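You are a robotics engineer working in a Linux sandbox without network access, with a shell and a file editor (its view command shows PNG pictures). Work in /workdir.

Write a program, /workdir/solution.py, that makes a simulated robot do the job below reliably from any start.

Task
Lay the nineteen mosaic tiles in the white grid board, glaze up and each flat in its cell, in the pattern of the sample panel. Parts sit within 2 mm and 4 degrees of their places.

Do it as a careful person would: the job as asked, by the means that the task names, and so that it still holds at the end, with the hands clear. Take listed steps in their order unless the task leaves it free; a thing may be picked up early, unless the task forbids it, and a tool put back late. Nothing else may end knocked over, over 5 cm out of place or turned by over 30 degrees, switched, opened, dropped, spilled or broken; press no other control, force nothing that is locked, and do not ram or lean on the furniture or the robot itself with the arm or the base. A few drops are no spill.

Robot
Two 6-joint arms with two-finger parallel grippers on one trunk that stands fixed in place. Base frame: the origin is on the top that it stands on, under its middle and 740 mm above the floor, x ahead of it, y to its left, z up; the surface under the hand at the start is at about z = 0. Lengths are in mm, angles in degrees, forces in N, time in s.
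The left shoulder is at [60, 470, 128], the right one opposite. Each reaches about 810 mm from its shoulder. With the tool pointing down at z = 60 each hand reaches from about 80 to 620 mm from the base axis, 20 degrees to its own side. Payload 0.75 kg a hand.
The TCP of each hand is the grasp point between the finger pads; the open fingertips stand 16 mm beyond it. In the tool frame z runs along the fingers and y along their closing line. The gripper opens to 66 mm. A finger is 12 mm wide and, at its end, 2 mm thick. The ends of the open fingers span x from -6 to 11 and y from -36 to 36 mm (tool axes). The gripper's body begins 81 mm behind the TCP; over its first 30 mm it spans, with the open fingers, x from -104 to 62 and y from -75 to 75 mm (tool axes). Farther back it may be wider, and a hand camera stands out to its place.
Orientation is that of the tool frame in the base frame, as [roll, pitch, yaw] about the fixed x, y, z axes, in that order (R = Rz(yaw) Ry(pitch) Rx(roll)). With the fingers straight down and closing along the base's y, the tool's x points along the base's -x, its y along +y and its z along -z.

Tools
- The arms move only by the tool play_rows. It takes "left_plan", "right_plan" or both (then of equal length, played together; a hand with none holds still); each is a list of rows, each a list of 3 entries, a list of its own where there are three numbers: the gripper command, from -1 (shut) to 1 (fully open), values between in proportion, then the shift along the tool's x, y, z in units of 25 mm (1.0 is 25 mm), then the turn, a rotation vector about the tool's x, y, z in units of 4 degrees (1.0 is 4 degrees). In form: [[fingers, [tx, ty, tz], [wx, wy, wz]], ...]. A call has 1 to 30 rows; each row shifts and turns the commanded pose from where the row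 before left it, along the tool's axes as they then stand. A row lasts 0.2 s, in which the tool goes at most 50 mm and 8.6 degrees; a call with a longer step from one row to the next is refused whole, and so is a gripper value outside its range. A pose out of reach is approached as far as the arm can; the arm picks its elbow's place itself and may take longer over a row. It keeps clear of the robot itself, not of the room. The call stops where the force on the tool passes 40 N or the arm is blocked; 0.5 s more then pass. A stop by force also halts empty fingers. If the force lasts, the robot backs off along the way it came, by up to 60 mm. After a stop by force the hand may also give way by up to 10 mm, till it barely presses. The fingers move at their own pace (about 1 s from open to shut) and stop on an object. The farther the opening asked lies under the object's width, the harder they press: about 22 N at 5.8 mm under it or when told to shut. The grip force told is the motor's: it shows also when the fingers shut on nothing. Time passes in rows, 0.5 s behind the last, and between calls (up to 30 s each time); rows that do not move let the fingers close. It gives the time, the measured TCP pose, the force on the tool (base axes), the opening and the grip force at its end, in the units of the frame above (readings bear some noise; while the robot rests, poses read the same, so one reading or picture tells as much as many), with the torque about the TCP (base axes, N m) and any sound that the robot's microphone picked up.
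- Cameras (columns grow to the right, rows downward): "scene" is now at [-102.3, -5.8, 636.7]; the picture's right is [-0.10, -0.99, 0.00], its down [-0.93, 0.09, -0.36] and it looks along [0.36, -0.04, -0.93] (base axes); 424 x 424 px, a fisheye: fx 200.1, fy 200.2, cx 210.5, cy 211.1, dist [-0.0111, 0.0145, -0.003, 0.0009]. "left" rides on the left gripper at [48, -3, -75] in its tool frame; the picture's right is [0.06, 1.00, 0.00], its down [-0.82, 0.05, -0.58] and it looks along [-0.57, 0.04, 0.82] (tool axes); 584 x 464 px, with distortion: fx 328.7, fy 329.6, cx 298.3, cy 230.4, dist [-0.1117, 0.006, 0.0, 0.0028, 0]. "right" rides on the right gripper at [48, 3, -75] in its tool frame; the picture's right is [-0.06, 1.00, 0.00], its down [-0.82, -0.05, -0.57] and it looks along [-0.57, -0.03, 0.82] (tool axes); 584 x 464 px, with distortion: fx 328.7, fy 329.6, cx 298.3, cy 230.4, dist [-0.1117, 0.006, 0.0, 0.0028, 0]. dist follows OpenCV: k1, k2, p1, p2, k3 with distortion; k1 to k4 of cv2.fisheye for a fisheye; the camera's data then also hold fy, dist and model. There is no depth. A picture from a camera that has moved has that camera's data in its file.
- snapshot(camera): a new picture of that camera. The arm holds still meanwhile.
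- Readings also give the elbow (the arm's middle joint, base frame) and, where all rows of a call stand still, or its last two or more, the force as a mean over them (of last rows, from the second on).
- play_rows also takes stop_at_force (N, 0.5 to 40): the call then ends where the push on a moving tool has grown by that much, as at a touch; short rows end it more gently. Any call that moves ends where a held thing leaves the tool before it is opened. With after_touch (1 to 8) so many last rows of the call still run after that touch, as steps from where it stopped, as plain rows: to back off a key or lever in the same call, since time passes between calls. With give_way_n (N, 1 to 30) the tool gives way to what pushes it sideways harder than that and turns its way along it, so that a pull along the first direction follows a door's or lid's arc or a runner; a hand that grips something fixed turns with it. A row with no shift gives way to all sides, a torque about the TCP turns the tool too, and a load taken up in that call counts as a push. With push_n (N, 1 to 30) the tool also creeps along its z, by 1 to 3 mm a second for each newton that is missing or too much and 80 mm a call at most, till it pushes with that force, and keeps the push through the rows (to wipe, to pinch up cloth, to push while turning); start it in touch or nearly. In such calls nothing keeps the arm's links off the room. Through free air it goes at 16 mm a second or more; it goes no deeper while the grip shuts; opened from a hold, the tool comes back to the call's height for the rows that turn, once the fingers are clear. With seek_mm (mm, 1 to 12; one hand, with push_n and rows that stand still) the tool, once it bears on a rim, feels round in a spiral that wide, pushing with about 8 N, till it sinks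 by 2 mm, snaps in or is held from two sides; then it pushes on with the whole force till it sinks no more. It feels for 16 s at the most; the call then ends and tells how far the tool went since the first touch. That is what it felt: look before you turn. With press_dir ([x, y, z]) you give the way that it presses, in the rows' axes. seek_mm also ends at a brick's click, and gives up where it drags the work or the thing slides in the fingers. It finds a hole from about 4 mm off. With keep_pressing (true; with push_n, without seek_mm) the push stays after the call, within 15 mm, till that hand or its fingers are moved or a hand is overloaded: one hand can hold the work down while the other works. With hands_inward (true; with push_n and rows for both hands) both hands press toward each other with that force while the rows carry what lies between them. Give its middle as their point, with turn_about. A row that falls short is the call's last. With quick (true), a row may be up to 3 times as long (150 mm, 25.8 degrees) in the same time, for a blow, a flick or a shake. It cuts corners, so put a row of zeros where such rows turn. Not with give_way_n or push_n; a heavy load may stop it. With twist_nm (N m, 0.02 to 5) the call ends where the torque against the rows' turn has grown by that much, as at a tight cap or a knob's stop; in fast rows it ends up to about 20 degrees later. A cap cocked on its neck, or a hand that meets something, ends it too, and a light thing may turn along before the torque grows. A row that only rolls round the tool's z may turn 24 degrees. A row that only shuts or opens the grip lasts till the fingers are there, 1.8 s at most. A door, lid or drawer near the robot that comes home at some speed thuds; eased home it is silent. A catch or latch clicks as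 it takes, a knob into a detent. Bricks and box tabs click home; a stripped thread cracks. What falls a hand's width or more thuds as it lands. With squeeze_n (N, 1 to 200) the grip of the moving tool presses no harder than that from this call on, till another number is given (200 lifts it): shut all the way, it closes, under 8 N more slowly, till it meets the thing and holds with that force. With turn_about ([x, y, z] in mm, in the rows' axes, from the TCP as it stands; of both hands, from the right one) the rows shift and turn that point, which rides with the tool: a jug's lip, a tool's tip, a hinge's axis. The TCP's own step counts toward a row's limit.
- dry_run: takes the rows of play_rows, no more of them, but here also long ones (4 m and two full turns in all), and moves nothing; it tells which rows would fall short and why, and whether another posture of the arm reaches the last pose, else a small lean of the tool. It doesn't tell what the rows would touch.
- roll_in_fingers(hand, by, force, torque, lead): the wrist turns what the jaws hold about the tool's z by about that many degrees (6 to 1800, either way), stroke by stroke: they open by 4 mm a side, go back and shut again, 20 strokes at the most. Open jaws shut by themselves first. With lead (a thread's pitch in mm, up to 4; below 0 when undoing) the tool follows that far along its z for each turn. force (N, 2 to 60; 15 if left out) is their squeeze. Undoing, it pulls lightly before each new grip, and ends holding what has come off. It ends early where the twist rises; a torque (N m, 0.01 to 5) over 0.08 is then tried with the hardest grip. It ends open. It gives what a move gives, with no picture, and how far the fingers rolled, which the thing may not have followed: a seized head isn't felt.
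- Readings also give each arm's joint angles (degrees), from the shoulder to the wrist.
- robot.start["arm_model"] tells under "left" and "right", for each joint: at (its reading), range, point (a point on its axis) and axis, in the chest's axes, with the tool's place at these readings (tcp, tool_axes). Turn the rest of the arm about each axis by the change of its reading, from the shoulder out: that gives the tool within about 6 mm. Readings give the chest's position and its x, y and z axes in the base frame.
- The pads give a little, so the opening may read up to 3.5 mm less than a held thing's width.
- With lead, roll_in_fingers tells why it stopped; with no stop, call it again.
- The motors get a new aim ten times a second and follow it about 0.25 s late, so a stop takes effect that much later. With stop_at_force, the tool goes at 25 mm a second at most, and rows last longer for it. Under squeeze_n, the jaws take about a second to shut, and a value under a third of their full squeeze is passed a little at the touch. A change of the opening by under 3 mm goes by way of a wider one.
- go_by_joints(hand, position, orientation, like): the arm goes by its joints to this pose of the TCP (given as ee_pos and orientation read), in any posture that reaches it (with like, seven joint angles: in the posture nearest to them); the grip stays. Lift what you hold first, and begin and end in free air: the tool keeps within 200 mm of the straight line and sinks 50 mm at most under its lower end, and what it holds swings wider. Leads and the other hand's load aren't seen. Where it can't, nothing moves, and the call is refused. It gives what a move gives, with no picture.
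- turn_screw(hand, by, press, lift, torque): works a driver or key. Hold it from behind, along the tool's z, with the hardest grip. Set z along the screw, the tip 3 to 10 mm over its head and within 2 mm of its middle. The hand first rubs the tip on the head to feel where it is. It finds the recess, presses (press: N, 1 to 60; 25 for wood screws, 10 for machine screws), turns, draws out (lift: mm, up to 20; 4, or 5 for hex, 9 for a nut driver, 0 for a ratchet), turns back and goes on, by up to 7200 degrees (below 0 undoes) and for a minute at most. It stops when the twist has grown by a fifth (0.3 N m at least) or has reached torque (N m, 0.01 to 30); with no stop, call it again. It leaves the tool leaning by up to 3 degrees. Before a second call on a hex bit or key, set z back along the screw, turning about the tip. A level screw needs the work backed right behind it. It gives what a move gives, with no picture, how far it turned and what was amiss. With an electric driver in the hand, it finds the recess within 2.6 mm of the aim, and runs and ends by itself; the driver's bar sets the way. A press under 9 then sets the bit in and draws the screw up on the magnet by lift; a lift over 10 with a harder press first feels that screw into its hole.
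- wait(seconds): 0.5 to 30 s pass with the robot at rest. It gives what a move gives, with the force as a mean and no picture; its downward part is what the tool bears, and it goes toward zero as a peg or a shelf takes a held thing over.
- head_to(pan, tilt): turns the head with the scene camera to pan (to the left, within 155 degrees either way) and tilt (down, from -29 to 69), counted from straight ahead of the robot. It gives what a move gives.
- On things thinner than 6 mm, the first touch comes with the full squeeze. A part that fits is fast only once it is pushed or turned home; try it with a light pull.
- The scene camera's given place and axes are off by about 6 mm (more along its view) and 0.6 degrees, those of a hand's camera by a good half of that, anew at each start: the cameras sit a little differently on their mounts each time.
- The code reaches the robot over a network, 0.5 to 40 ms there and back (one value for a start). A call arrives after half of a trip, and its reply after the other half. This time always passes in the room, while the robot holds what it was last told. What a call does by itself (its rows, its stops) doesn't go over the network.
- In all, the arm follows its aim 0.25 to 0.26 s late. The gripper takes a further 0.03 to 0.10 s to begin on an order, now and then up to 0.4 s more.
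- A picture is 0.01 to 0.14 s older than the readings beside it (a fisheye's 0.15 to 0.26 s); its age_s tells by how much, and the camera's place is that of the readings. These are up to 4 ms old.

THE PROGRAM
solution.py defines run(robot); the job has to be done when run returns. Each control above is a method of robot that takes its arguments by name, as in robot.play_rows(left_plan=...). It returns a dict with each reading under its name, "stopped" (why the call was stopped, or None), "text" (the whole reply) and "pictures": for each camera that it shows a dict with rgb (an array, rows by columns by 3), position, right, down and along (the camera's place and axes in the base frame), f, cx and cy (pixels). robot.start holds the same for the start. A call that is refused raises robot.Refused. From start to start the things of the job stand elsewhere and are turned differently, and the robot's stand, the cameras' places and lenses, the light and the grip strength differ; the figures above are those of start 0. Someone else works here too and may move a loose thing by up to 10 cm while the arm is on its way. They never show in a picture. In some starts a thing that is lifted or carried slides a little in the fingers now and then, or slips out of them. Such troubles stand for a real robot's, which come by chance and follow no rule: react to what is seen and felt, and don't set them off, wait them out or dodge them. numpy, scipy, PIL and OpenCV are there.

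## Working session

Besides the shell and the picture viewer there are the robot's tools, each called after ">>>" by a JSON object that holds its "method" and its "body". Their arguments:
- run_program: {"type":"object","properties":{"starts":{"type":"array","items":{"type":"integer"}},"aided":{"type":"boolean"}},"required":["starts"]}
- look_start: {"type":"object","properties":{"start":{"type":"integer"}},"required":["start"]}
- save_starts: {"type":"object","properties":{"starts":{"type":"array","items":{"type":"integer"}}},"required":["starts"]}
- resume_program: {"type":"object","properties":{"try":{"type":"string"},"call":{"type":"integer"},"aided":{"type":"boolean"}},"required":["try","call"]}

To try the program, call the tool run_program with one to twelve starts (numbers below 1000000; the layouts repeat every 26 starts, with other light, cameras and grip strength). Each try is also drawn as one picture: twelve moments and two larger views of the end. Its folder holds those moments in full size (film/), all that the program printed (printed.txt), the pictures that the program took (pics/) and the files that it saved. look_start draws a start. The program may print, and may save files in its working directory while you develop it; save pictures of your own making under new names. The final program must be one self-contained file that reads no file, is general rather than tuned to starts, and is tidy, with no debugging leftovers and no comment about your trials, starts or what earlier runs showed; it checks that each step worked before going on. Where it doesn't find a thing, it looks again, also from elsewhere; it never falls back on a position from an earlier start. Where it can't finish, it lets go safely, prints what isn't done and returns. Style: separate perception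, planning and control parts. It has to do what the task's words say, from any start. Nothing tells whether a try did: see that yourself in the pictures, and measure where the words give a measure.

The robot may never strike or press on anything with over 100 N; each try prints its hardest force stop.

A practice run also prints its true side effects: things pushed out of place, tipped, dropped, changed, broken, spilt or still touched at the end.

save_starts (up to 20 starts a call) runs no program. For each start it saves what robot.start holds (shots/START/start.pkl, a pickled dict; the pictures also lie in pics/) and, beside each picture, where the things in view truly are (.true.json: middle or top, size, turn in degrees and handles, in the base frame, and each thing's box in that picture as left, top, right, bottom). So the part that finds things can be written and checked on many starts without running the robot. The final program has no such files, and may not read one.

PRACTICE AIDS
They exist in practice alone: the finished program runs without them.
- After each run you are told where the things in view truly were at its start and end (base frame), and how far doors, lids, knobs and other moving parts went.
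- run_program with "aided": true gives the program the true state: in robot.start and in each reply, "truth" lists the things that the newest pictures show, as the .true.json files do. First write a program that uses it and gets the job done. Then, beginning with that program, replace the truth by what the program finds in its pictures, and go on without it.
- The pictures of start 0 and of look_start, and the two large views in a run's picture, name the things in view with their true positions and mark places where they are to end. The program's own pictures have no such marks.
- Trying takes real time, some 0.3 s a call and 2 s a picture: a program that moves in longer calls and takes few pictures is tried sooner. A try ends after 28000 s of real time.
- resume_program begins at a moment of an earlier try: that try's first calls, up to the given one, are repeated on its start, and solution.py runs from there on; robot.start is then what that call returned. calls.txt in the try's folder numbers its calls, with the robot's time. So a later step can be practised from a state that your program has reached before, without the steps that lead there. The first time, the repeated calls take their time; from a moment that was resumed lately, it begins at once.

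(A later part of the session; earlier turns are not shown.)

```bash
cd /workdir && ls runs | tail -20 && wc -l src/*.py && cat dev/build.sh && ls dev
```

```text
030_start123
030_start124
032_start116
032_start2
032_start24
033_start125
033_start126
033_start127
033_start128
033_start129
033_start130
033_start131
033_start132
033_start133
033_start134
033_start135
033_start136
034_start130
034_start131
034_start135
   167 src/a_geometry.py
   197 src/b1_camera.py
   167 src/b2_models.py
   442 src/b3_search.py
   335 src/c_planning.py
   183 src/d_control.py
   654 src/e_task.py
  2145 total
#!/bin/bash
cd /workdir
if [ "$1" = final ]; then cat src/*.py | grep -v '^ *trace(' > solution.py
else cat src/*.py dev/logger.py $@ > solution.py; fi
python3 -m py_compile solution.py && wc -l solution.py
base0.py
build.sh
cal.pkl
callshow.py
carry.pkl
colours0.pkl
colours1.pkl
e0.pkl
e1.pkl
e1.py
e2.py
e3.py
e4.py
e5.py
ed.py
ends.py
exp10.py
exp11.py
exp12.py
exp13.py
exp4.py
exp5.py
exp6.py
exp7.py
exp8.py
exp9.py
expo.py
f0.pkl
f1.pkl
fr.pkl
geo0.py
h0.pkl
h1.pkl
kin0.py
layouts.pkl
lib.py
lint.py
logger.py
measure.py
mont.py
ontable.pkl
pairs.pkl
plot.py
raw.py
seat.pkl
seat3.pkl
settles.pkl
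show.py
showp.py
st.pkl
stops.py
stopshow.py
sum.sh
t1.py
t10.py
t11.py
t12.py
t13.py
t14.py
t15.py
t16.py
t17.py
t18.py
t19.py
t2.py
t20.py
t21.py
t22.py
t23.py
t24.py
t25.py
t26.py
t27.py
t28.py
t29.py
t3.py
t30.py
t31.py
t32.py
t33.py
t34.py
t35.py
t36.py
t37.py
t38.py
t39.py
t4.py
t40.py
t41.py
t42.py
t43.py
t44.py
t45.py
t46.py
t47.py
t48.py
t49.py
t5.py
t50.py
t51.py
t52.py
t53.py
t54.py
t55.py
t56.py
t57.py
t58.py
t59.py
t6.py
t60.py
t61.py
t62.py
t63.py
t64.py
t65.py
t66.py
t67.py
t68.py
t69.py
t7.py
t70.py
t71.py
t8.py
t80.py
t81.py
t82.py
t83.py
t9.py
t90.py
t91.py
t92.py
t93.py
```

```bash
cd /workdir && cat src/e_task.py
```

```text
# ======================================================================
# The job
# ======================================================================

RELEASE_GAP = 7.0                 # a tile is let go just over the ribs, which guide it in
RELEASE_OPENING = 2 * TILE_RADIUS + 4.5
FOOT_RADIUS = 105.0
DISTRUST = 4                      # failed grips after which a tile may be no tile
PATIENCE = 45                     # steps without progress after which the job is given up
HEAD_POSES = ((0, 55), (12, 46), (-12, 64))
WORK_AREA = np.array([[70, -705, -100], [745, 705, 100]])


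@dataclass
class Load:
    tile: Tile                    # as it lay
    grip: Grip
    tool: np.ndarray              # the tool's pose when it was picked up
    held: np.ndarray              # the tile's pose in the tool's frame


class Job:
    def __init__(self, robot):
        self.robot = robot
        self.arms = {side: Arm(robot, side) for side in SIDES}
        self.active = None
        self.planner = self.board = self.pattern = None
        self.scene_fix = None     # leads from where the scene camera shows the board to where it is
        self.tiles = []           # loose tiles
        self.phantoms = []        # tiles that showed from afar but not from close by
        self.laid = {}            # cell -> colour
        self.unchecked = set()    # cells yet to be seen with their tile lying flat, or, if open, empty
        self.unfound = Counter()  # colours that the last search didn't find
        self.load = None
        self.troubles = 0         # steps since the last progress
        self.last_setback = Setback("no progress is made")

    # ---------------------------------------------------------------- moving about

    def rest_pose(self, arm):
        x, y, _ = arm.kin.shoulder
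        return tool_down((x + 190, y + np.sign(y) * 20, 270), 0)

    def rise(self, arm):
        if apply(arm.tool, FINGERTIP)[2] < CARRY_HEIGHT - 6:
            arm.glide(lifted(arm.tool))

    def travel(self, arm, target):
        self.rise(arm)
        poses = self.planner.route(arm.side, arm.tool, target)
        if poses is None:
            raise Setback(f"no clear way for the {arm.side} arm")
        arm.follow(poses)

    def use(self, side):
        """The arm of that side, with the other one out of its way; None puts both at rest."""
        if self.active not in (None, side):
            arm = self.arms[self.active]
            self.travel(arm, self.rest_pose(arm))
            arm.anchor(arm.aim)
        self.active = side
        return self.arms.get(side)

    def look_at(self, target, distance, swing=0.0, unlike=None):
        """Points a hand camera at a target, facing by swing away from the arm's line, or with None
        as it faces now; returns its picture, or None."""
        def remoteness(side):
            return np.linalg.norm(target - self.arms[side].kin.shoulder) - 130 * (side == self.active)

        for side in sorted(SIDES, key=remoteness):
            arm = self.arms[side]
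            facing = arm.kin.polar(arm.tool)[3] if swing is None else swing
            tool = self.planner.viewpoint(side, target, distance, facing, unlike)
            if tool is not None:
                self.travel(self.use(side), tool)
                return arm.look()
        return None

    def look_around(self, target, distance, unlike=None):
        """Pictures of a target from one side after the other."""
        views = (self.look_at(target, distance, swing, unlike) for swing in (None, 0, 70 * DEG, -70 * DEG))
        return (view for view in views if view is not None)

    # ---------------------------------------------------------------- getting to know the place

    def overviews(self):
        for pan, tilt in HEAD_POSES:
            self.robot.head_to(pan=pan, tilt=tilt)
            yield View(self.robot.snapshot(camera="scene")["pictures"]["scene"])

    def read_sample(self):
        for view in self.overviews():
            board, panel = find_board(view, np.arange(0, 180, 2) * DEG), find_panel(view)
            if board is not None and panel is not None:
                break
        else:
            raise Setback("the grid board or the sample panel can't be seen")
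        sample = read_pattern(view, panel)
        twist = np.round((yaw_of(board) - np.arctan2(panel[1, 0], panel[0, 0])) / (60 * DEG)) * 60 * DEG
        self.pattern = {cell: sample[np.linalg.norm(CELLS - spot, axis=1).argmin()]
                        for cell, spot in enumerate(apply(turn(2, twist), CELLS))}
        self.board = board
        self.planner = Planner({side: arm.kin for side, arm in self.arms.items()}, panel, find_table(view))
        trace('sample', ''.join(c[0] for c in sample), board[:3, 3], yaw_of(board) / DEG, panel[:3, 3])

    def board_from_head(self):
        for view in self.overviews():
            board = find_board(view, yaw_of(self.board) + np.arange(-60, 61, 2) * DEG)
            if board is not None:
                return board
        raise Setback("the grid board can't be seen")

    def find_board_again(self):
        board = self.scene_fix @ self.board_from_head()
        trace('board again', difference(board, self.board)[[0, 1, 5]] * [1, 1, 57.3])
        if has_moved(board, self.board, 18):
            self.board = board

    def calibrate_arms(self):
        sightings, rough = [], self.board
        for side in SIDES[::-1]:
            arm, offsets, whites = self.use(side), [], []
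            for tool in self.planner.calibration_poses(side, self.board):
                self.travel(arm, tool)
                view = arm.look()
                fingers = fit_fingers(view, arm.tool, arm.width)
                if fingers.score > 0.6:
                    offsets.append((inverse(arm.tool) @ fingers.frame)[:3, 3] + (arm.given_mount - arm.mount)[:3, 3])
                    arm.mount = pose(-np.median(offsets, 0)) @ arm.given_mount
                    view.camera, view.hidden[:] = arm.tool @ arm.mount, 0
                    hide_fingers(view, arm.tool, arm.width)
                fit = locate_board(view, self.board, {}, 30 if whites else 80)
                if fit is None or not offsets:
                    continue
                whites.append(np.median([face_colour(view, fit.frame @ pose(cell)) for cell in CELLS
                                         if view.sees(view.project(cell, fit.frame))], 0))
                sightings.append((side, arm.kin, arm.q, inverse(fit.frame) @ arm.tool))
                errors, self.board, misfit = calibrate(sightings, rough)
                for other in self.arms.values():
                    other.errors = errors[other.side]
                trace('calibrated', side, round(misfit, 1), errors[side] / DEG, self.board[:3, 3], round(yaw_of(self.board) / DEG, 1), offsets[-1])
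            if len(whites) < 3 or misfit > 8:
                raise Setback(f"the {side} hand's camera doesn't show the board where it should be")
            white = arm.cast * np.median(whites, 0)
            arm.cast = white / white.mean()
        self.use(None)
        if has_moved(self.board_from_head(), rough, 8):
            raise Setback("the board has been moved during the calibration")
        self.scene_fix = self.board @ inverse(rough)
        self.planner.shift_room((self.board - rough)[:2, 3])
        trace('room', self.planner.table.ravel(), self.planner.fence.ravel())

    def prepare(self):
        for arm in self.arms.values():
            arm.anchor(self.rest_pose(arm))
        for attempts_left in (3, 2, 1, 0):
            try:
                self.use(None)
                self.read_sample()
                return self.calibrate_arms()
            except Setback as setback:
                trace('SETBACK', setback)
                if not attempts_left:
                    raise

    # ---------------------------------------------------------------- keeping track of the tiles

    @property
    def wanted(self):
        return {cell: colour for cell, colour in self.pattern.items() if cell not in self.laid}

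    @property
    def done(self):
        return set(self.laid) - self.unchecked

    @property
    def obstacles(self):
        return [tile.frame for tile in self.tiles] + [self.board @ seat(cell) for cell in self.laid]

    def missing(self):
        """The glazes that the open cells lack, unless there are as many tiles that show only their back."""
        known = Counter(tile.colour for tile in self.tiles if not tile.doubtful)
        lacking = Counter(self.wanted.values()) - known
        return lacking if sum(lacking.values()) > known[CLAY] else Counter()

    def over_cells(self, place, margin=54):
        return np.linalg.norm(apply(self.board, CELLS)[:, :2] - place[:2], axis=1).min() < margin

    def count_as_laid(self, cell):
        self.laid[cell] = self.pattern[cell]
        self.unchecked.add(cell)

    def suspect_cells(self, place, radius):
        """Has the open cells near a place checked, since a white tile in one is easily missed."""
        self.unchecked |= {cell for cell in self.wanted if np.linalg.norm(apply(self.board, CELLS[cell])[:2] - place[:2]) < radius}

    def forget(self, tile):
        self.tiles.remove(tile)
        self.phantoms.append(tile)
        if tile.colour == "white" and not tile.in_cell:
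            self.suspect_cells(tile.place, 28)

    def adopt(self, tiles):
        """Leaves tiles that have fallen into a cell of their colour there, to be checked like laid ones."""
        for tile, (cell, colour) in itertools.product(set(tiles), self.wanted.items()):
            offset = inverse(self.board @ seat(cell)) @ tile.frame
            if (tile.colour == colour and np.hypot(*offset[:2, 3]) < 5 and tilt_of(offset) < 15 * DEG
                    and abs(wrap(yaw_of(offset), 60 * DEG)) < 8 * DEG):
                trace('ADOPTED', cell, colour)
                self.tiles.remove(tile)
                self.count_as_laid(cell)

    def notice(self, view, around=None):
        """Takes note of the loose tiles in a picture, or of those around a place, and returns them."""
        board = None
        if around is None or self.over_cells(around, 90):
            board = locate_board(view, self.board, self.laid, 10)

        def loose(frame, colour):
            place = frame[:3, 3]
            if around is not None and np.linalg.norm(place[:2] - around[:2]) > 75:
                return False
            if box_distance([place], WORK_AREA)[0] > 0 or self.planner.panel_distance([place])[0] < 10:
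                return False
            if not self.over_cells(place, 30):
                return True
            if board is None:
                return False
            cell = cell_taken_for(view, board.frame, self.laid, frame, colour)
            known = any(tile.in_cell and np.linalg.norm(tile.place[:2] - place[:2]) < 12 for tile in self.tiles)
            return cell is None or known and cell not in self.laid

        noticed = []
        for tile in find_tiles(view, loose):
            known = min(self.tiles, key=lambda other: np.linalg.norm(other.place[:2] - tile.place[:2]), default=None)
            if known is None or np.linalg.norm(known.place[:2] - tile.place[:2]) > 36:
                self.tiles.append(tile)
                known = tile
                for phantom in self.phantoms:
                    if np.linalg.norm(phantom.place[:2] - tile.place[:2]) < 20:
                        tile.setbacks, tile.doubtful = phantom.setbacks, around is None
            known.update(tile, around is not None or tile.distance < known.distance + 30)
            if tilt_of(tile.frame) < STEEPEST:
                self.planner.widen(tile.place)
            noticed.append(known)
            trace('tile', tile)
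        return noticed

    def look_for_fallen(self, place):
        """Looks at a place from several sides till the tile that has fallen there is found."""
        for view in self.look_around(np.r_[place[:2], TILE_LEVEL], 240):
            self.adopt(self.notice(view))
            if not self.missing() - self.unfound:
                return

    def search(self):
        """Looks over the table, and again from other sides, till the tiles for all open cells are known."""
        spots = TABLE_SPOTS[self.planner.panel_distance(TABLE_SPOTS) > 25]
        spots = spots[np.min([np.linalg.norm(spots - arm.kin.shoulder * [1, 1, 0], axis=1) for arm in self.arms.values()], 0) > 115]
        for distance, swing in ((330, 0), (260, 35 * DEG), (260, -35 * DEG)):
            unseen = spots
            while len(unseen) and self.missing():
                hand = self.arms[self.active or SIDES[0]].tool[:3, 3]
                gaps = np.linalg.norm(unseen[:, None] - unseen, axis=2)
                target = unseen[np.argmax((gaps < 0.45 * distance).sum(1) - np.linalg.norm(unseen - hand, axis=1) / 25)]
                done = np.linalg.norm(unseen - target, axis=1) < 70
                view = self.look_at(target, distance, swing)
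                if view is not None:
                    self.notice(view)
                    done |= view.sees(view.project(unseen[:, None] + hexagon(30))).all(1) & (
                        np.linalg.norm(unseen - view.camera[:3, 3], axis=1) < 1.35 * distance)
                unseen = unseen[~done]
            trace('searched', len(self.tiles), dict(self.missing()))
            if not self.missing():
                break
            self.use(None)
            self.find_board_again()
        self.unfound = self.missing()
        if self.unfound["white"]:
            self.unchecked |= set(self.wanted)

    # ---------------------------------------------------------------- picking and laying

    def take_aim(self, arm, move):
        """Looks at the tile from above its grip; False if it lies otherwise than the plan assumed."""
        tile, before = move.tile, replace(move.tile)
        if arm.opening < arm.FULL_OPENING:
            arm.open_to(arm.FULL_OPENING)
        self.travel(arm, tile.frame @ move.grip.tool @ shift(z=-LOOK_BACK))
        view = arm.look()
        if tile not in self.notice(view, before.place):
            frame = refit_tile(view, before.frame, tile.colour, 5)
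            if frame is None or self.over_cells(frame[:3, 3], 30) and not tile.in_cell:
                self.forget(tile)
                raise Setback("a tile is no longer where it was")
            tile.update(describe(view, frame))
        sunk = self.over_cells(tile.place, 8) and tilt_of(tile.frame) < LEANING
        move.grip = replace(move.grip, flat=int(np.argmax(FLATS @ tile.frame[:3, :3].T @ arm.tool[:3, 1])),
                            depth=SHALLOW_DEPTH if sunk else GRIP_DEPTH)
        cost = self.planner.pick_cost(arm.side, tile, move.grip, self.obstacles, 1.2)
        best = self.planner.grips(tile, self.obstacles).get((arm.side, move.grip.pitch), [np.inf])[0]
        trace('aim', round(cost, 1), round(best, 1), len(tile.clutter) // 3, move.grip.clutter(tile, 2), move.grip.flat)
< truncated lines 305-345 >
...from_foot) < FOOT_RADIUS + 40:
            arm.glide(pose(4 * unit(from_foot) + 2 * UP) @ arm.tool)

    def see_load(self, arm, fresh=False):
        """Finds the carried tile's pose in the fingers; returns the picture with that tile masked.
        A fresh look also names its glaze anew, of which only orange is beyond doubt from afar."""
        view, tile = arm.look(), self.load.tile
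        held = fit_held(view, arm.tool, self.load.held, tile.colour, fresh) if arm.holds_tile else None
        if held is None:
            raise Setback("the tile in the fingers can't be made out")
        self.load.held = held
        if fresh and tile.colour != "orange":
            tile.colour = glaze_of(face_colour(view, arm.tool @ held))
        view.hide(TILE_BODY, arm.tool @ held, 4)
        trace('held', arm, held)
        return view

    def see_board(self, view, doubtful=()):
        fit = locate_board(view, self.board, self.laid, 10, doubtful)
        if fit is None:
            self.find_board_again()
            fit = locate_board(view, self.board, self.laid, 20, doubtful, sure=True)
        if fit is None:
            raise Setback("the board can't be made out from the hand")
        self.board = fit.frame
        trace('board', fit.frame[:3, 3], round(yaw_of(fit.frame) / DEG, 2), round(tilt_of(fit.frame) / DEG, 2))

    def lay(self, arm, cell):
        """Carries the held tile to a cell, guides it over the middle by sight and lets it go."""
        self.rise(arm)
        self.see_load(arm, fresh=True)
        if self.load.tile.colour != self.pattern[cell]:
            raise Setback("the tile in the fingers has another glaze than it seemed to have")
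        cost, twist = self.planner.best_drop(arm.side, self.board, seat(cell), self.load.held, self.obstacles, 1)
        if np.isinf(cost) or tilt_of(self.load.held) > 40 * DEG:
            raise Setback("a tile can't be laid the way it is held")
        spot = seat(cell) @ turn(2, twist) @ shift(z=RELEASE_GAP)
        self.travel(arm, lifted(self.board @ spot @ inverse(self.load.held)))
        for attempt in range(8):
            self.see_board(self.see_load(arm))
            held = self.load.held
            miss = difference(arm.tool @ held, self.board @ spot)
            aside = np.hypot(*miss[:2])
            trace('lay', attempt, miss * [1, 1, 1, 57.3, 57.3, 57.3])
            slack = 1 + 0.1 * attempt
            if aside + 10 * abs(miss[5]) < 1.05 * slack and abs(miss[2]) < 1.7 * slack and np.hypot(*miss[3:5]) < 3 * DEG:
                trace('RELEASE', miss * [1, 1, 1, 57.3, 57.3, 57.3])
                return self.let_go(arm)
            target = self.board @ spot @ inverse(held)
            if aside > 30 or self.planner.strain(arm.side, target, slack=1.5) == np.inf:
                raise Setback("the cell or the tile has moved too far for the planned way")
            if aside > 4 or np.linalg.norm(miss[3:]) > 5 * DEG:
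                if miss[2] < 10:
                    arm.glide(shift(z=12) @ arm.tool, 6)
                arm.glide(shift(z=16) @ target)
                arm.settle(shift(z=16) @ target, held, (1.5, 2.0, 1.5 * DEG, 1.5 * DEG), 3)
                continue
            if miss[2] > 6:
                arm.glide(shift(z=3) @ target, 7)
            arm.settle(target, held, (0.75, 1.4, 2.2 * DEG, 1.1 * DEG), 6)
        raise Setback("a tile doesn't come to rest over its place")

    def let_go(self, arm):
        arm.open_to(RELEASE_OPENING)
        self.load = None

    def withdraw(self, arm):
        arm.glide(shift(z=14) @ arm.tool, 5)
        arm.opening = arm.FULL_OPENING
        arm.glide(lifted(shift(z=8) @ arm.tool))

    def set_down(self, arm, tool, tile):
        """Lowers the held tile onto a surface, which also levels it; tile is its record as it then lies."""
        self.travel(arm, lifted(tool))
        arm.glide(shift(z=5) @ tool, 6)
        arm.settle(shift(z=1.5) @ tool, pose(FINGERTIP), (2.5, 1.5, 3 * DEG, 3 * DEG), 3)
        self.let_go(arm)
        self.tiles.append(tile)
        self.withdraw(arm)

    def set_aside(self, arm, spots):
        """Sets the held tile down on the best of these relay spots, or else where it was picked up."""
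        load = self.load
        relay = self.planner.set_down(arm.side, self.board, spots, load.grip, self.obstacles)
        if relay is None:
            load.tile.setbacks.append(load.tool)
            return self.set_down(arm, load.tool, load.tile)
        spot, tool = relay
        self.set_down(arm, tool, Tile(self.board @ spot, load.tile.colour, np.inf))
        self.notice(arm.look(), self.tiles[-1].place)

    def deliver(self, arm, cell):
        """Lays the held tile in a cell. One that slips out over the cell counts as laid till checked."""
        for attempts_left in (2, 1, 0):
            try:
                self.lay(arm, cell)
                break
            except Setback as setback:
                trace('SETBACK', 'lay:', setback)
                aside = np.linalg.norm(apply(arm.tool, FINGERTIP)[:2] - (self.board @ seat(cell))[:2, 3])
                if not arm.holds_tile and aside < 20:
                    self.load = None
                    break
                if not arm.holds_tile or not attempts_left:
                    raise
        self.count_as_laid(cell)
        self.withdraw(arm)

    def turn_over(self, arm):
        """Turns the held tile past the upright, just over the table, and lets it tip onto its back."""
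        tool = self.planner.tipping_pose(arm.side, self.board, self.load.grip, self.obstacles)
        if tool is None:
            raise Setback("there is no room to turn a tile over")
        self.travel(arm, shift(z=30) @ tool)
        arm.glide(tool)
        arm.open_to(arm.FULL_OPENING)
        self.load = None
        arm.glide(shift(z=30) @ tool)
        trace('TURNED', apply(tool, FINGERTIP), round(yaw_of(tool) / DEG), self.arms[self.active].q / DEG)
        self.look_for_fallen(apply(tool, FINGERTIP))

    # ---------------------------------------------------------------- checking and mending

    def look_twice(self, cell, distance, swing):
        """Pictures of a cell from two directions, each with the board's pose in it."""
        sights, eye = [], None
        for facing in (swing, None):
            view = self.look_at((self.board @ seat(cell))[:3, 3], distance, facing, eye)
            if view is None:
                raise Setback("a cell can't be looked at")
            self.see_board(view, [cell])
            sights.append((view, self.board))
            eye = view.camera[:3, 3]
        return sights

    def push(self, place, gap, offsets):
        """Brings the shut fingertips to a gap over a place and leads them through these offsets from it."""
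        arm = self.arms[self.active]
        touch = self.planner.touch_pose(arm.side, place, yaw_of(arm.tool))
        if touch is not None:
            arm.open_to(0)
            self.travel(arm, shift(z=40) @ touch)
            arm.glide(shift(z=gap + 2) @ touch)
            arm.settle(shift(z=gap) @ touch, pose(FINGERTIP), (2.0, 1.5, 3 * DEG, 5 * DEG), 2)
            arm.follow([pose(offset) @ touch for offset in offsets])
            self.withdraw(arm)

    def nudge(self, cell, offset):
        """Rests the fingers on a tile that has caught on a rib, and draws it into its cell."""
        place = self.board @ seat(cell)
        way = -unit((place @ offset - place)[:3, 3] * [1, 1, 0]) * (np.hypot(*offset[:2, 3]) + 2.5)
        trace('NUDGED', way)
        self.push((place @ offset)[:3, 3], 4, [way * share - depth * UP for share, depth in
                                               ((0, 0), (0, 3), (0, 5), (0, 5), (0.3, 5), (0.6, 5), (1, 5), (1, 5))])

    def tip_over(self, tile):
        """Pushes on the glaze of a tile that stands on its edge, so that it falls on its back."""
        if not any(tile in self.notice(view, tile.place) for view in self.look_around(tile.place, 200)):
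            self.forget(tile)
            raise Setback("a tile no longer stands where it did")
        if tile.stands:
            sides = (glazed_side(view, tile.frame) for view in self.look_around(tile.place, 220, tile.place + UP))
            side = next((side for side in sides if side is not None), tile.frame[:3, 2])
            middle, way = apply(tile.frame, -TILE_THICKNESS / 2 * UP), -unit(side * [1, 1, 0])
            self.tiles.remove(tile)
            trace('TIPPING', middle, way, round(side @ tile.frame[:3, 2]))
            self.push(middle - 25 * way + 11 * UP, 0, [way * reach for reach in range(6, 45, 6)])
            self.look_for_fallen(middle + 30 * way)

    def inspect(self, cell):
        """Makes sure that an open cell is empty, or takes note of the tile in it."""
        place = self.board @ seat(cell)
        if any(tile.covers(self.board, cell) for tile in self.tiles):
            return
        sights = self.look_twice(cell, 170, None)
        offset = seating(sights, cell, "white")
        self.unchecked.remove(cell)
        if offset is not None:
            trace('IN CELL', cell, offset[:3, 3])
            self.tiles.append(Tile(self.board @ seat(cell) @ offset, glaze_in(sights, cell), np.inf, in_cell=True))
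            return self.adopt(self.tiles[-1:])
        for view, _ in sights:
            for tile in self.notice(view, place[:3, 3]):
                tile.in_cell = self.over_cells(tile.place, 30)

    def bed_in(self, cell):
        """Makes sure that the right tile lies flat in its cell; any other counts as loose again."""
        colour, nudges = self.laid[cell], 0
        for swing in (None, 0, 50 * DEG, -50 * DEG, 0):
            sights = self.look_twice(cell, 160 + 15 * (self.troubles % 5), swing)
            offset = seating(sights, cell, colour, 0.05 - 0.035 * nudges)
            trace('seating', cell, colour, offset, self)
            if offset is not None and glaze_in(sights, cell) not in (colour, "white"):
                colour = glaze_in(sights, cell)
                break
            if is_seated(offset):
                return self.unchecked.remove(cell)
            if offset is None and swing is not None or nudges == 3:
                break
            if offset is not None:
                self.nudge(cell, offset)
                nudges += 1
        del self.laid[cell]
        if offset is not None:
            self.unchecked.remove(cell)
            self.tiles.append(Tile(self.board @ seat(cell) @ offset, colour, np.inf, in_cell=True))
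        self.notice(sights[-1][0])
        raise Setback("a cell doesn't show its tile lying flat")

    def recover(self):
        """After a setback: sets down what is held, gets the hand clear, and looks for a tile that has left it."""
        arm = self.arms[self.active or SIDES[0]]
        arm.trim[:] = 0
        if self.load and arm.holds_tile:
            from_corner = any(np.linalg.norm((self.board @ spot)[:3, 3] - self.load.tile.place) < 30 for spot in RELAY_SPOTS)
            return self.set_aside(arm, [] if from_corner else self.planner.free_spots(self.board, self.obstacles))
        lost, self.load = self.load, None
        self.rise(arm)
        if arm.opening < arm.FULL_OPENING:
            arm.open_to(arm.FULL_OPENING)
        self.tiles = [tile for tile in self.tiles if len(tile.setbacks) < DISTRUST or not self.over_cells(tile.place)]
        if lost:
            place = apply(arm.tool, FINGERTIP)
            self.look_for_fallen(place)
            if lost.tile.colour == "white" and self.missing():
                self.suspect_cells(place, 100)

    # ---------------------------------------------------------------- the whole

    def step(self):
        """Checks cells, or lays a standing tile flat, or looks for missing ones, or else moves the next one."""
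        if self.unchecked & set(self.laid):
            return self.bed_in(min(self.unchecked & set(self.laid)))
        for tile in self.tiles:
            if tile.stands:
                return self.tip_over(tile)
        for cell in sorted(self.unchecked):
            self.inspect(cell)
        if self.missing() - self.unfound:
            return self.search()
        if self.unchecked & set(self.laid) or any(tile.stands for tile in self.tiles):
            return
        empty = {cell: colour for cell, colour in self.wanted.items() if cell not in self.unchecked}
        move = self.planner.next_move(self.board, empty, self.tiles, self.laid)
        if move is None:
            self.tiles, self.unfound = [], Counter()
            self.troubles += PATIENCE // 3
            raise Setback("no tile can be brought to an open cell")
        trace('MOVE', len(self.laid), move.side, move.tile.colour, move.tile.place, 'tilt', round(tilt_of(move.tile.frame) / DEG), 'grip', round(move.grip.pitch / DEG), move.grip.slide, round(move.grip.twist / DEG), 'cell', move.cell, 'cost', round(move.cost, 1))
        arm = self.use(move.side)
        try:
            if not self.take_aim(arm, move):
                return
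            self.pick(arm, move)
        except Setback:
            move.tile.setbacks.append(move.tile.frame @ move.grip.tool)
            move.tile.doubtful |= len(move.tile.setbacks) >= DISTRUST
            raise
        if move.cell is not None:
            self.deliver(arm, move.cell)
        elif move.spot is not None:
            self.set_aside(arm, [move.spot])
        else:
            self.turn_over(arm)

    def persist(self):
        """Goes on step by step till all tiles are laid and checked, or no more progress is made."""
        best, upset = len(self.done), False
        while len(self.done) < len(CELLS) and self.troubles < PATIENCE:
            try:
                self.recover() if upset else self.step()
                upset = False
            except Setback as setback:
                trace('SETBACK', setback)
                self.last_setback, upset = setback, True
            self.troubles, best = (0, len(self.done)) if len(self.done) > best else (self.troubles + 1, best)
        if len(self.done) < len(CELLS):
            raise self.last_setback

    def work(self):
        self.prepare()
        self.persist()
        self.unchecked = set(self.laid)
        trace('REVIEW')
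        self.persist()

    def clear_hands(self):
        for _ in range(3):
            try:
                self.recover()
                return self.use(None)
            except Setback as setback:
                print(f"While clearing the hands: {setback}.")

    def report(self):
        if len(self.done) < len(CELLS):
            print(f"Not done: {len(CELLS) - len(self.laid)} tiles aren't laid, {len(self.laid) - len(self.done)} aren't checked.")
        else:
            print(f"All {len(CELLS)} tiles lie flat in their cells.")


def run(robot):
    job = Job(robot)
    try:
        job.work()
    except (Setback, robot.Refused) as setback:
        print(f"Gave up: {setback}.")
    job.clear_hands()
    job.report()
    trace('end', job)
```

```bash
cd /workdir && sed -n 300,350p src/e_task.py; cat src/d_control.py
```

```text
        move.grip = replace(move.grip, flat=int(np.argmax(FLATS @ tile.frame[:3, :3].T @ arm.tool[:3, 1])),
                            depth=SHALLOW_DEPTH if sunk else GRIP_DEPTH)
        cost = self.planner.pick_cost(arm.side, tile, move.grip, self.obstacles, 1.2)
        best = self.planner.grips(tile, self.obstacles).get((arm.side, move.grip.pitch), [np.inf])[0]
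        trace('aim', round(cost, 1), round(best, 1), len(tile.clutter) // 3, move.grip.clutter(tile, 2), move.grip.flat)
        return (tile.colour == before.colour and np.linalg.norm(tile.place - before.place) < 25
                and cost < min(best + 8, np.inf) and (cost < best + 1.5 < 8 or before.distance < 220))

    def approach(self, arm, tile, grip):
        """Brings the open fingers just over a tile and fits its pose from there, unless the view is too flat."""
        for _ in range(3):
            arm.glide(tile.frame @ shift(z=GRIP_DEPTH + 13) @ grip.tool, 14)
            if grip.excess < 0:
                return
            frame = refit_tile(arm.look(), tile.frame, tile.colour, 2.5)
            if frame is None:
                raise Setback("a tile can't be made out from close by")
            tile.frame = frame
            offset = apply(arm.tool, FINGERTIP) - apply(frame @ shift(z=GRIP_DEPTH + 13) @ grip.tool, FINGERTIP)
            trace('near', offset, round(tilt_of(frame) / DEG, 1), frame[:3, 3])
            if np.linalg.norm(np.cross(offset, frame[:3, 2])) < 5:
                return

    def pick(self, arm, move):
        """Grips a tile, and draws one that lies against the arm's foot away from it."""
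        tile, hold, tips = move.tile, move.grip.tool, pose(FINGERTIP)
        self.approach(arm, tile, move.grip)
        if tile.setbacks or len(tile.clutter):
            arm.open_to(NARROW_OPENING)
            arm.settle(tile.frame @ shift(z=GRIP_DEPTH + 7) @ hold, tips, (1.0, 1.5, 2 * DEG, 2 * DEG), 4)
        target = tile.frame @ hold
        arm.glide(tile.frame @ shift(z=3.5) @ hold, 6)
        trace('down', apply(inverse(tile.frame) @ arm.tool, FINGERTIP) - apply(hold, FINGERTIP))
        if apply(inverse(tile.frame) @ arm.tool, FINGERTIP)[2] < 1.5:
            arm.settle(target, tips, (1.8, 1.2, 2.2 * DEG, 2.5 * DEG), 7)
        miss = difference(arm.tool @ tips, target @ tips)
        if abs(miss[:3] @ tile.frame[:3, 2]) > 0.43 * move.grip.depth or np.linalg.norm(miss[:3]) > 4.5:
            raise Setback("the fingers don't get down beside a tile")
        arm.open_to(0)
        if not arm.holds_tile:
            arm.open_to(arm.FULL_OPENING)
            raise Setback("the fingers didn't close on a tile")
        self.tiles.remove(tile)
        self.load = Load(tile, move.grip, arm.tool, move.grip.held)
        from_foot = (tile.place - arm.kin.shoulder) * [1, 1, 0]
        if np.linalg.norm(from_foot) < FOOT_RADIUS + 40:
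            arm.glide(pose(4 * unit(from_foot) + 2 * UP) @ arm.tool)

    def see_load(self, arm, fresh=False):
        """Finds the carried tile's pose in the fingers; returns the picture with that tile masked.
        A fresh look also names its glaze anew, of which only orange is beyond doubt from afar."""


# ======================================================================
# Control
# ======================================================================

class Setback(Exception):
    """A step didn't work; the job goes on from a fresh look."""


class Arm:
    """One arm with its gripper and camera. Poses are true ones: the calibrated errors of the
    readings, the arm's sag and the friction of its joints are made up for here."""

    FULL_OPENING = 66.0
    JITTER = np.array([0.14, 0.3, 0.28, 0.13, 0.22, 0.16]) * DEG    # by which a joint misses a small step
    JOINT_SETS = [list(s) for n in range(1, 7) for s in itertools.combinations(range(6), n)]

    def __init__(self, robot, side):
        self.robot, self.side = robot, side
        shoulder = np.add(robot.start["arm_model"][side]["point"][1], robot.start["chest position"])
        self.kin = Kinematics(np.round(shoulder))
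        self.take(robot.start)
        self.given_mount = inverse(self.reading) @ View(robot.start["pictures"][side]).camera
        self.mount = self.given_mount
        self.errors = np.zeros(9)
        self.cast = np.ones(3)
        self.aim = self.reading
        self.opening = self.FULL_OPENING
        self.trim = np.zeros((2, 6))
        self.heading = np.zeros(6)

    def take(self, reply):
        rotation = Rotation.from_euler("xyz", reply[self.side + "_orientation"], degrees=True)
        self.reading = pose(reply[self.side + "_ee_pos"], rotation.as_matrix())
        self.width = reply[self.side + "_gripper_width"]

    @property
    def q(self):
        """The joint angles as read."""
        return self.kin.joints(self.reading)

    @property
    def tool(self):
        return self.kin.forward(self.q + self.kin.error(self.q, self.errors))

    def joints_for(self, tool):
        q = self.kin.joints(tool)
        return q - self.kin.error(q - self.errors[:6], self.errors)

    def look(self):
        view = View(self.robot.snapshot(camera=self.side)["pictures"][self.side], self.cast)
        view.camera = self.tool @ self.mount
        hide_fingers(view, self.tool, self.width)
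        trace('look', self, view)
        return view

    def lead(self, q):
        """How far each joint's aim must lie from q to get there, going the way it is heading."""
        upper, forearm, hand = self.kin.levers(q)
        load = upper + 0.65 * forearm + 0.25 * hand
        sag = np.array([0, 3.45 * load + 0.06, 2.3 * forearm - 0.27, 0, 1.3 * hand + 0.05, 0])
        friction = np.array([0.21, 1.82 * abs(load) + 0.465, 0.45, 0.14, 0.24, 0.14])
        trim = self.trim.mean(0) + self.heading * (self.trim[1] - self.trim[0]) / 2
        return (self.heading * friction - sag) * DEG + trim

    def anchor(self, aim):
        """Goes by the joints to a pose in free air, after which the commanded pose is known for sure."""
        angles = Rotation.from_matrix(aim[:3, :3]).as_euler("xyz", degrees=True)
        try:
            self.take(self.robot.go_by_joints(hand=self.side, position=aim[:3, 3].tolist(), orientation=angles.tolist()))
            self.aim = aim
        except self.robot.Refused:
            trace('REFUSED', self.side)
            self.aim = self.kin.forward(self.q + self.lead(self.q))

    def send(self, rows):
        """Plays rows; returns what has kept them from being played to their end, or None."""
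        try:
            reply = self.robot.play_rows(**{self.side + "_plan": rows})
        except self.robot.Refused as refusal:
            return f"refused ({refusal})"
        self.take(reply)
        trace('reply', reply)
        return reply["stopped"] or ("out of reach" if "out of reach" in reply["text"] else None)

    def play(self, aims):
        rows, fingers = [], 2 * self.opening / self.FULL_OPENING - 1
        for aim in aims:
            origin, step = self.aim, inverse(self.aim) @ aim
            vector = np.r_[step[:3, 3], rotation_vector(step)]
            parts = int(max(np.linalg.norm(vector[:3]) / 48, np.linalg.norm(vector[3:]) / (8.4 * DEG))) + 1
            for k in range(1, parts + 1):
                step = inverse(self.aim) @ origin @ motion(vector * k / parts)
                rows.append([fingers, (step[:3, 3] / 25).tolist(), (rotation_vector(step) / (4 * DEG)).tolist()])
                self.aim = origin @ motion(vector * k / parts)
        for k in range(0, len(rows), 30):
            trouble = self.send(rows[k:k + 30])
            if trouble:
                self.resync()
                raise Setback(f"the {self.side} arm was stopped: {trouble}")
        if np.abs(self.kin.joints(self.aim) - self.q - self.lead(self.q)).max() > 4 * DEG:
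            self.resync()
            raise Setback(f"the {self.side} arm fell short of its aim")

    def resync(self):
        """After a stop the commanded pose is unknown: rises a little if low, and sets it anew."""
        fingers = 2 * self.opening / self.FULL_OPENING - 1
        rise = np.clip(CARRY_HEIGHT - apply(self.tool, FINGERTIP)[2], 0, 45)
        row = [fingers, (self.reading[2, :3] * rise / 3 / 25).tolist(), [0, 0, 0]]
        self.send([row] * 3)
        self.heading, self.trim = np.zeros(6), np.zeros((2, 6))
        self.anchor(self.kin.forward(self.q + self.lead(self.q)))

    def follow(self, poses):
        """Goes through the poses, one a row."""
        start = q = self.q
        aims = []
        for tool in poses:
            following = self.joints_for(tool)
            self.heading = np.where(abs(following - q) > 0.04 * DEG, np.sign(following - q), self.heading)
            q = following
            aims.append(self.kin.forward(q + self.lead(q)))
        self.play(aims + aims[-1:])
        trace('move', self, start, q, 'follow')

    def glide(self, target, step=8.0):
        """Goes to a nearby pose in a straight line."""
        start = self.tool
        way = difference(target, start)
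        count = int(max(np.linalg.norm(way[:3]) / step, np.linalg.norm(way[3:]) / (3 * DEG))) + 1
        self.follow([pose(start[:3, 3] + t * way[:3], motion(t * way)[:3, :3] @ start[:3, :3])
                     for t in np.arange(1, count + 1) / count])

    def settle(self, target, point, tolerance, tries=8):
        """Corrects the pose of a point of the tool with the joints that disturb it least.
        The tolerance is for level offset, height, tilt and yaw."""
        tolerance = np.array(tolerance)[[0, 0, 1, 2, 2, 3]]

        def size(error):
            return max(np.hypot(*error[:2]), abs(error[2]), np.hypot(*error[3:5]), abs(error[5]))

        for attempt in range(tries + 1):
            error = difference(target @ point, self.tool @ point) / tolerance
            if size(error) <= 1 or attempt == tries:
                trace('settled', attempt, round(size(error), 2), error * tolerance * [1, 1, 1, 57.3, 57.3, 57.3])
                return
            q = self.q
            effect = self.kin.jacobian(self.kin.joints(self.tool), point) / tolerance[:, None]
            best, step = np.inf, None
            for joints in self.JOINT_SETS:
                columns = effect[:, joints]
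                change = np.linalg.lstsq(columns, error, rcond=None)[0]
                left = error - columns @ change
                cost = 2 * left @ left + 20 * (size(left) > 0.9) + np.sum((columns * self.JITTER[joints]) ** 2)
                if cost < best:
                    best, step = cost, np.zeros(6)
                    step[joints] = change
            step *= min(1, 4 * DEG / (abs(step).max() + 1e-9))
            self.heading = np.sign(step)
            self.play([self.kin.forward(q + step + self.lead(q + step))])
            trace('move', self, q, q + step, 'settle')
            self.learn(q)

    def learn(self, start):
        """Adjusts the leads of the joints that were just driven to what they showed."""
        miss = self.kin.joints(self.aim) - self.q - self.lead(self.q)
        moved = (self.q - start) * self.heading > 0.05 * DEG
        for j in np.flatnonzero(self.heading):
            if moved[j] or miss[j] * self.heading[j] > 0:
                way = int(self.heading[j] > 0)
                self.trim[way, j] += 0.4 * miss[j]
                self.trim[1 - way, j] += 0.2 * miss[j]
        self.trim = np.clip(self.trim, -0.8 * DEG, 0.8 * DEG)

    def open_to(self, opening):
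        self.opening = opening
        self.play([self.aim])
        trace('opening', opening, self.width)

    @property
    def holds_tile(self):
        return self.opening == 0 and 2 * TILE_RADIUS - 6 < self.width < 2 * TILE_RADIUS + 2.5
```

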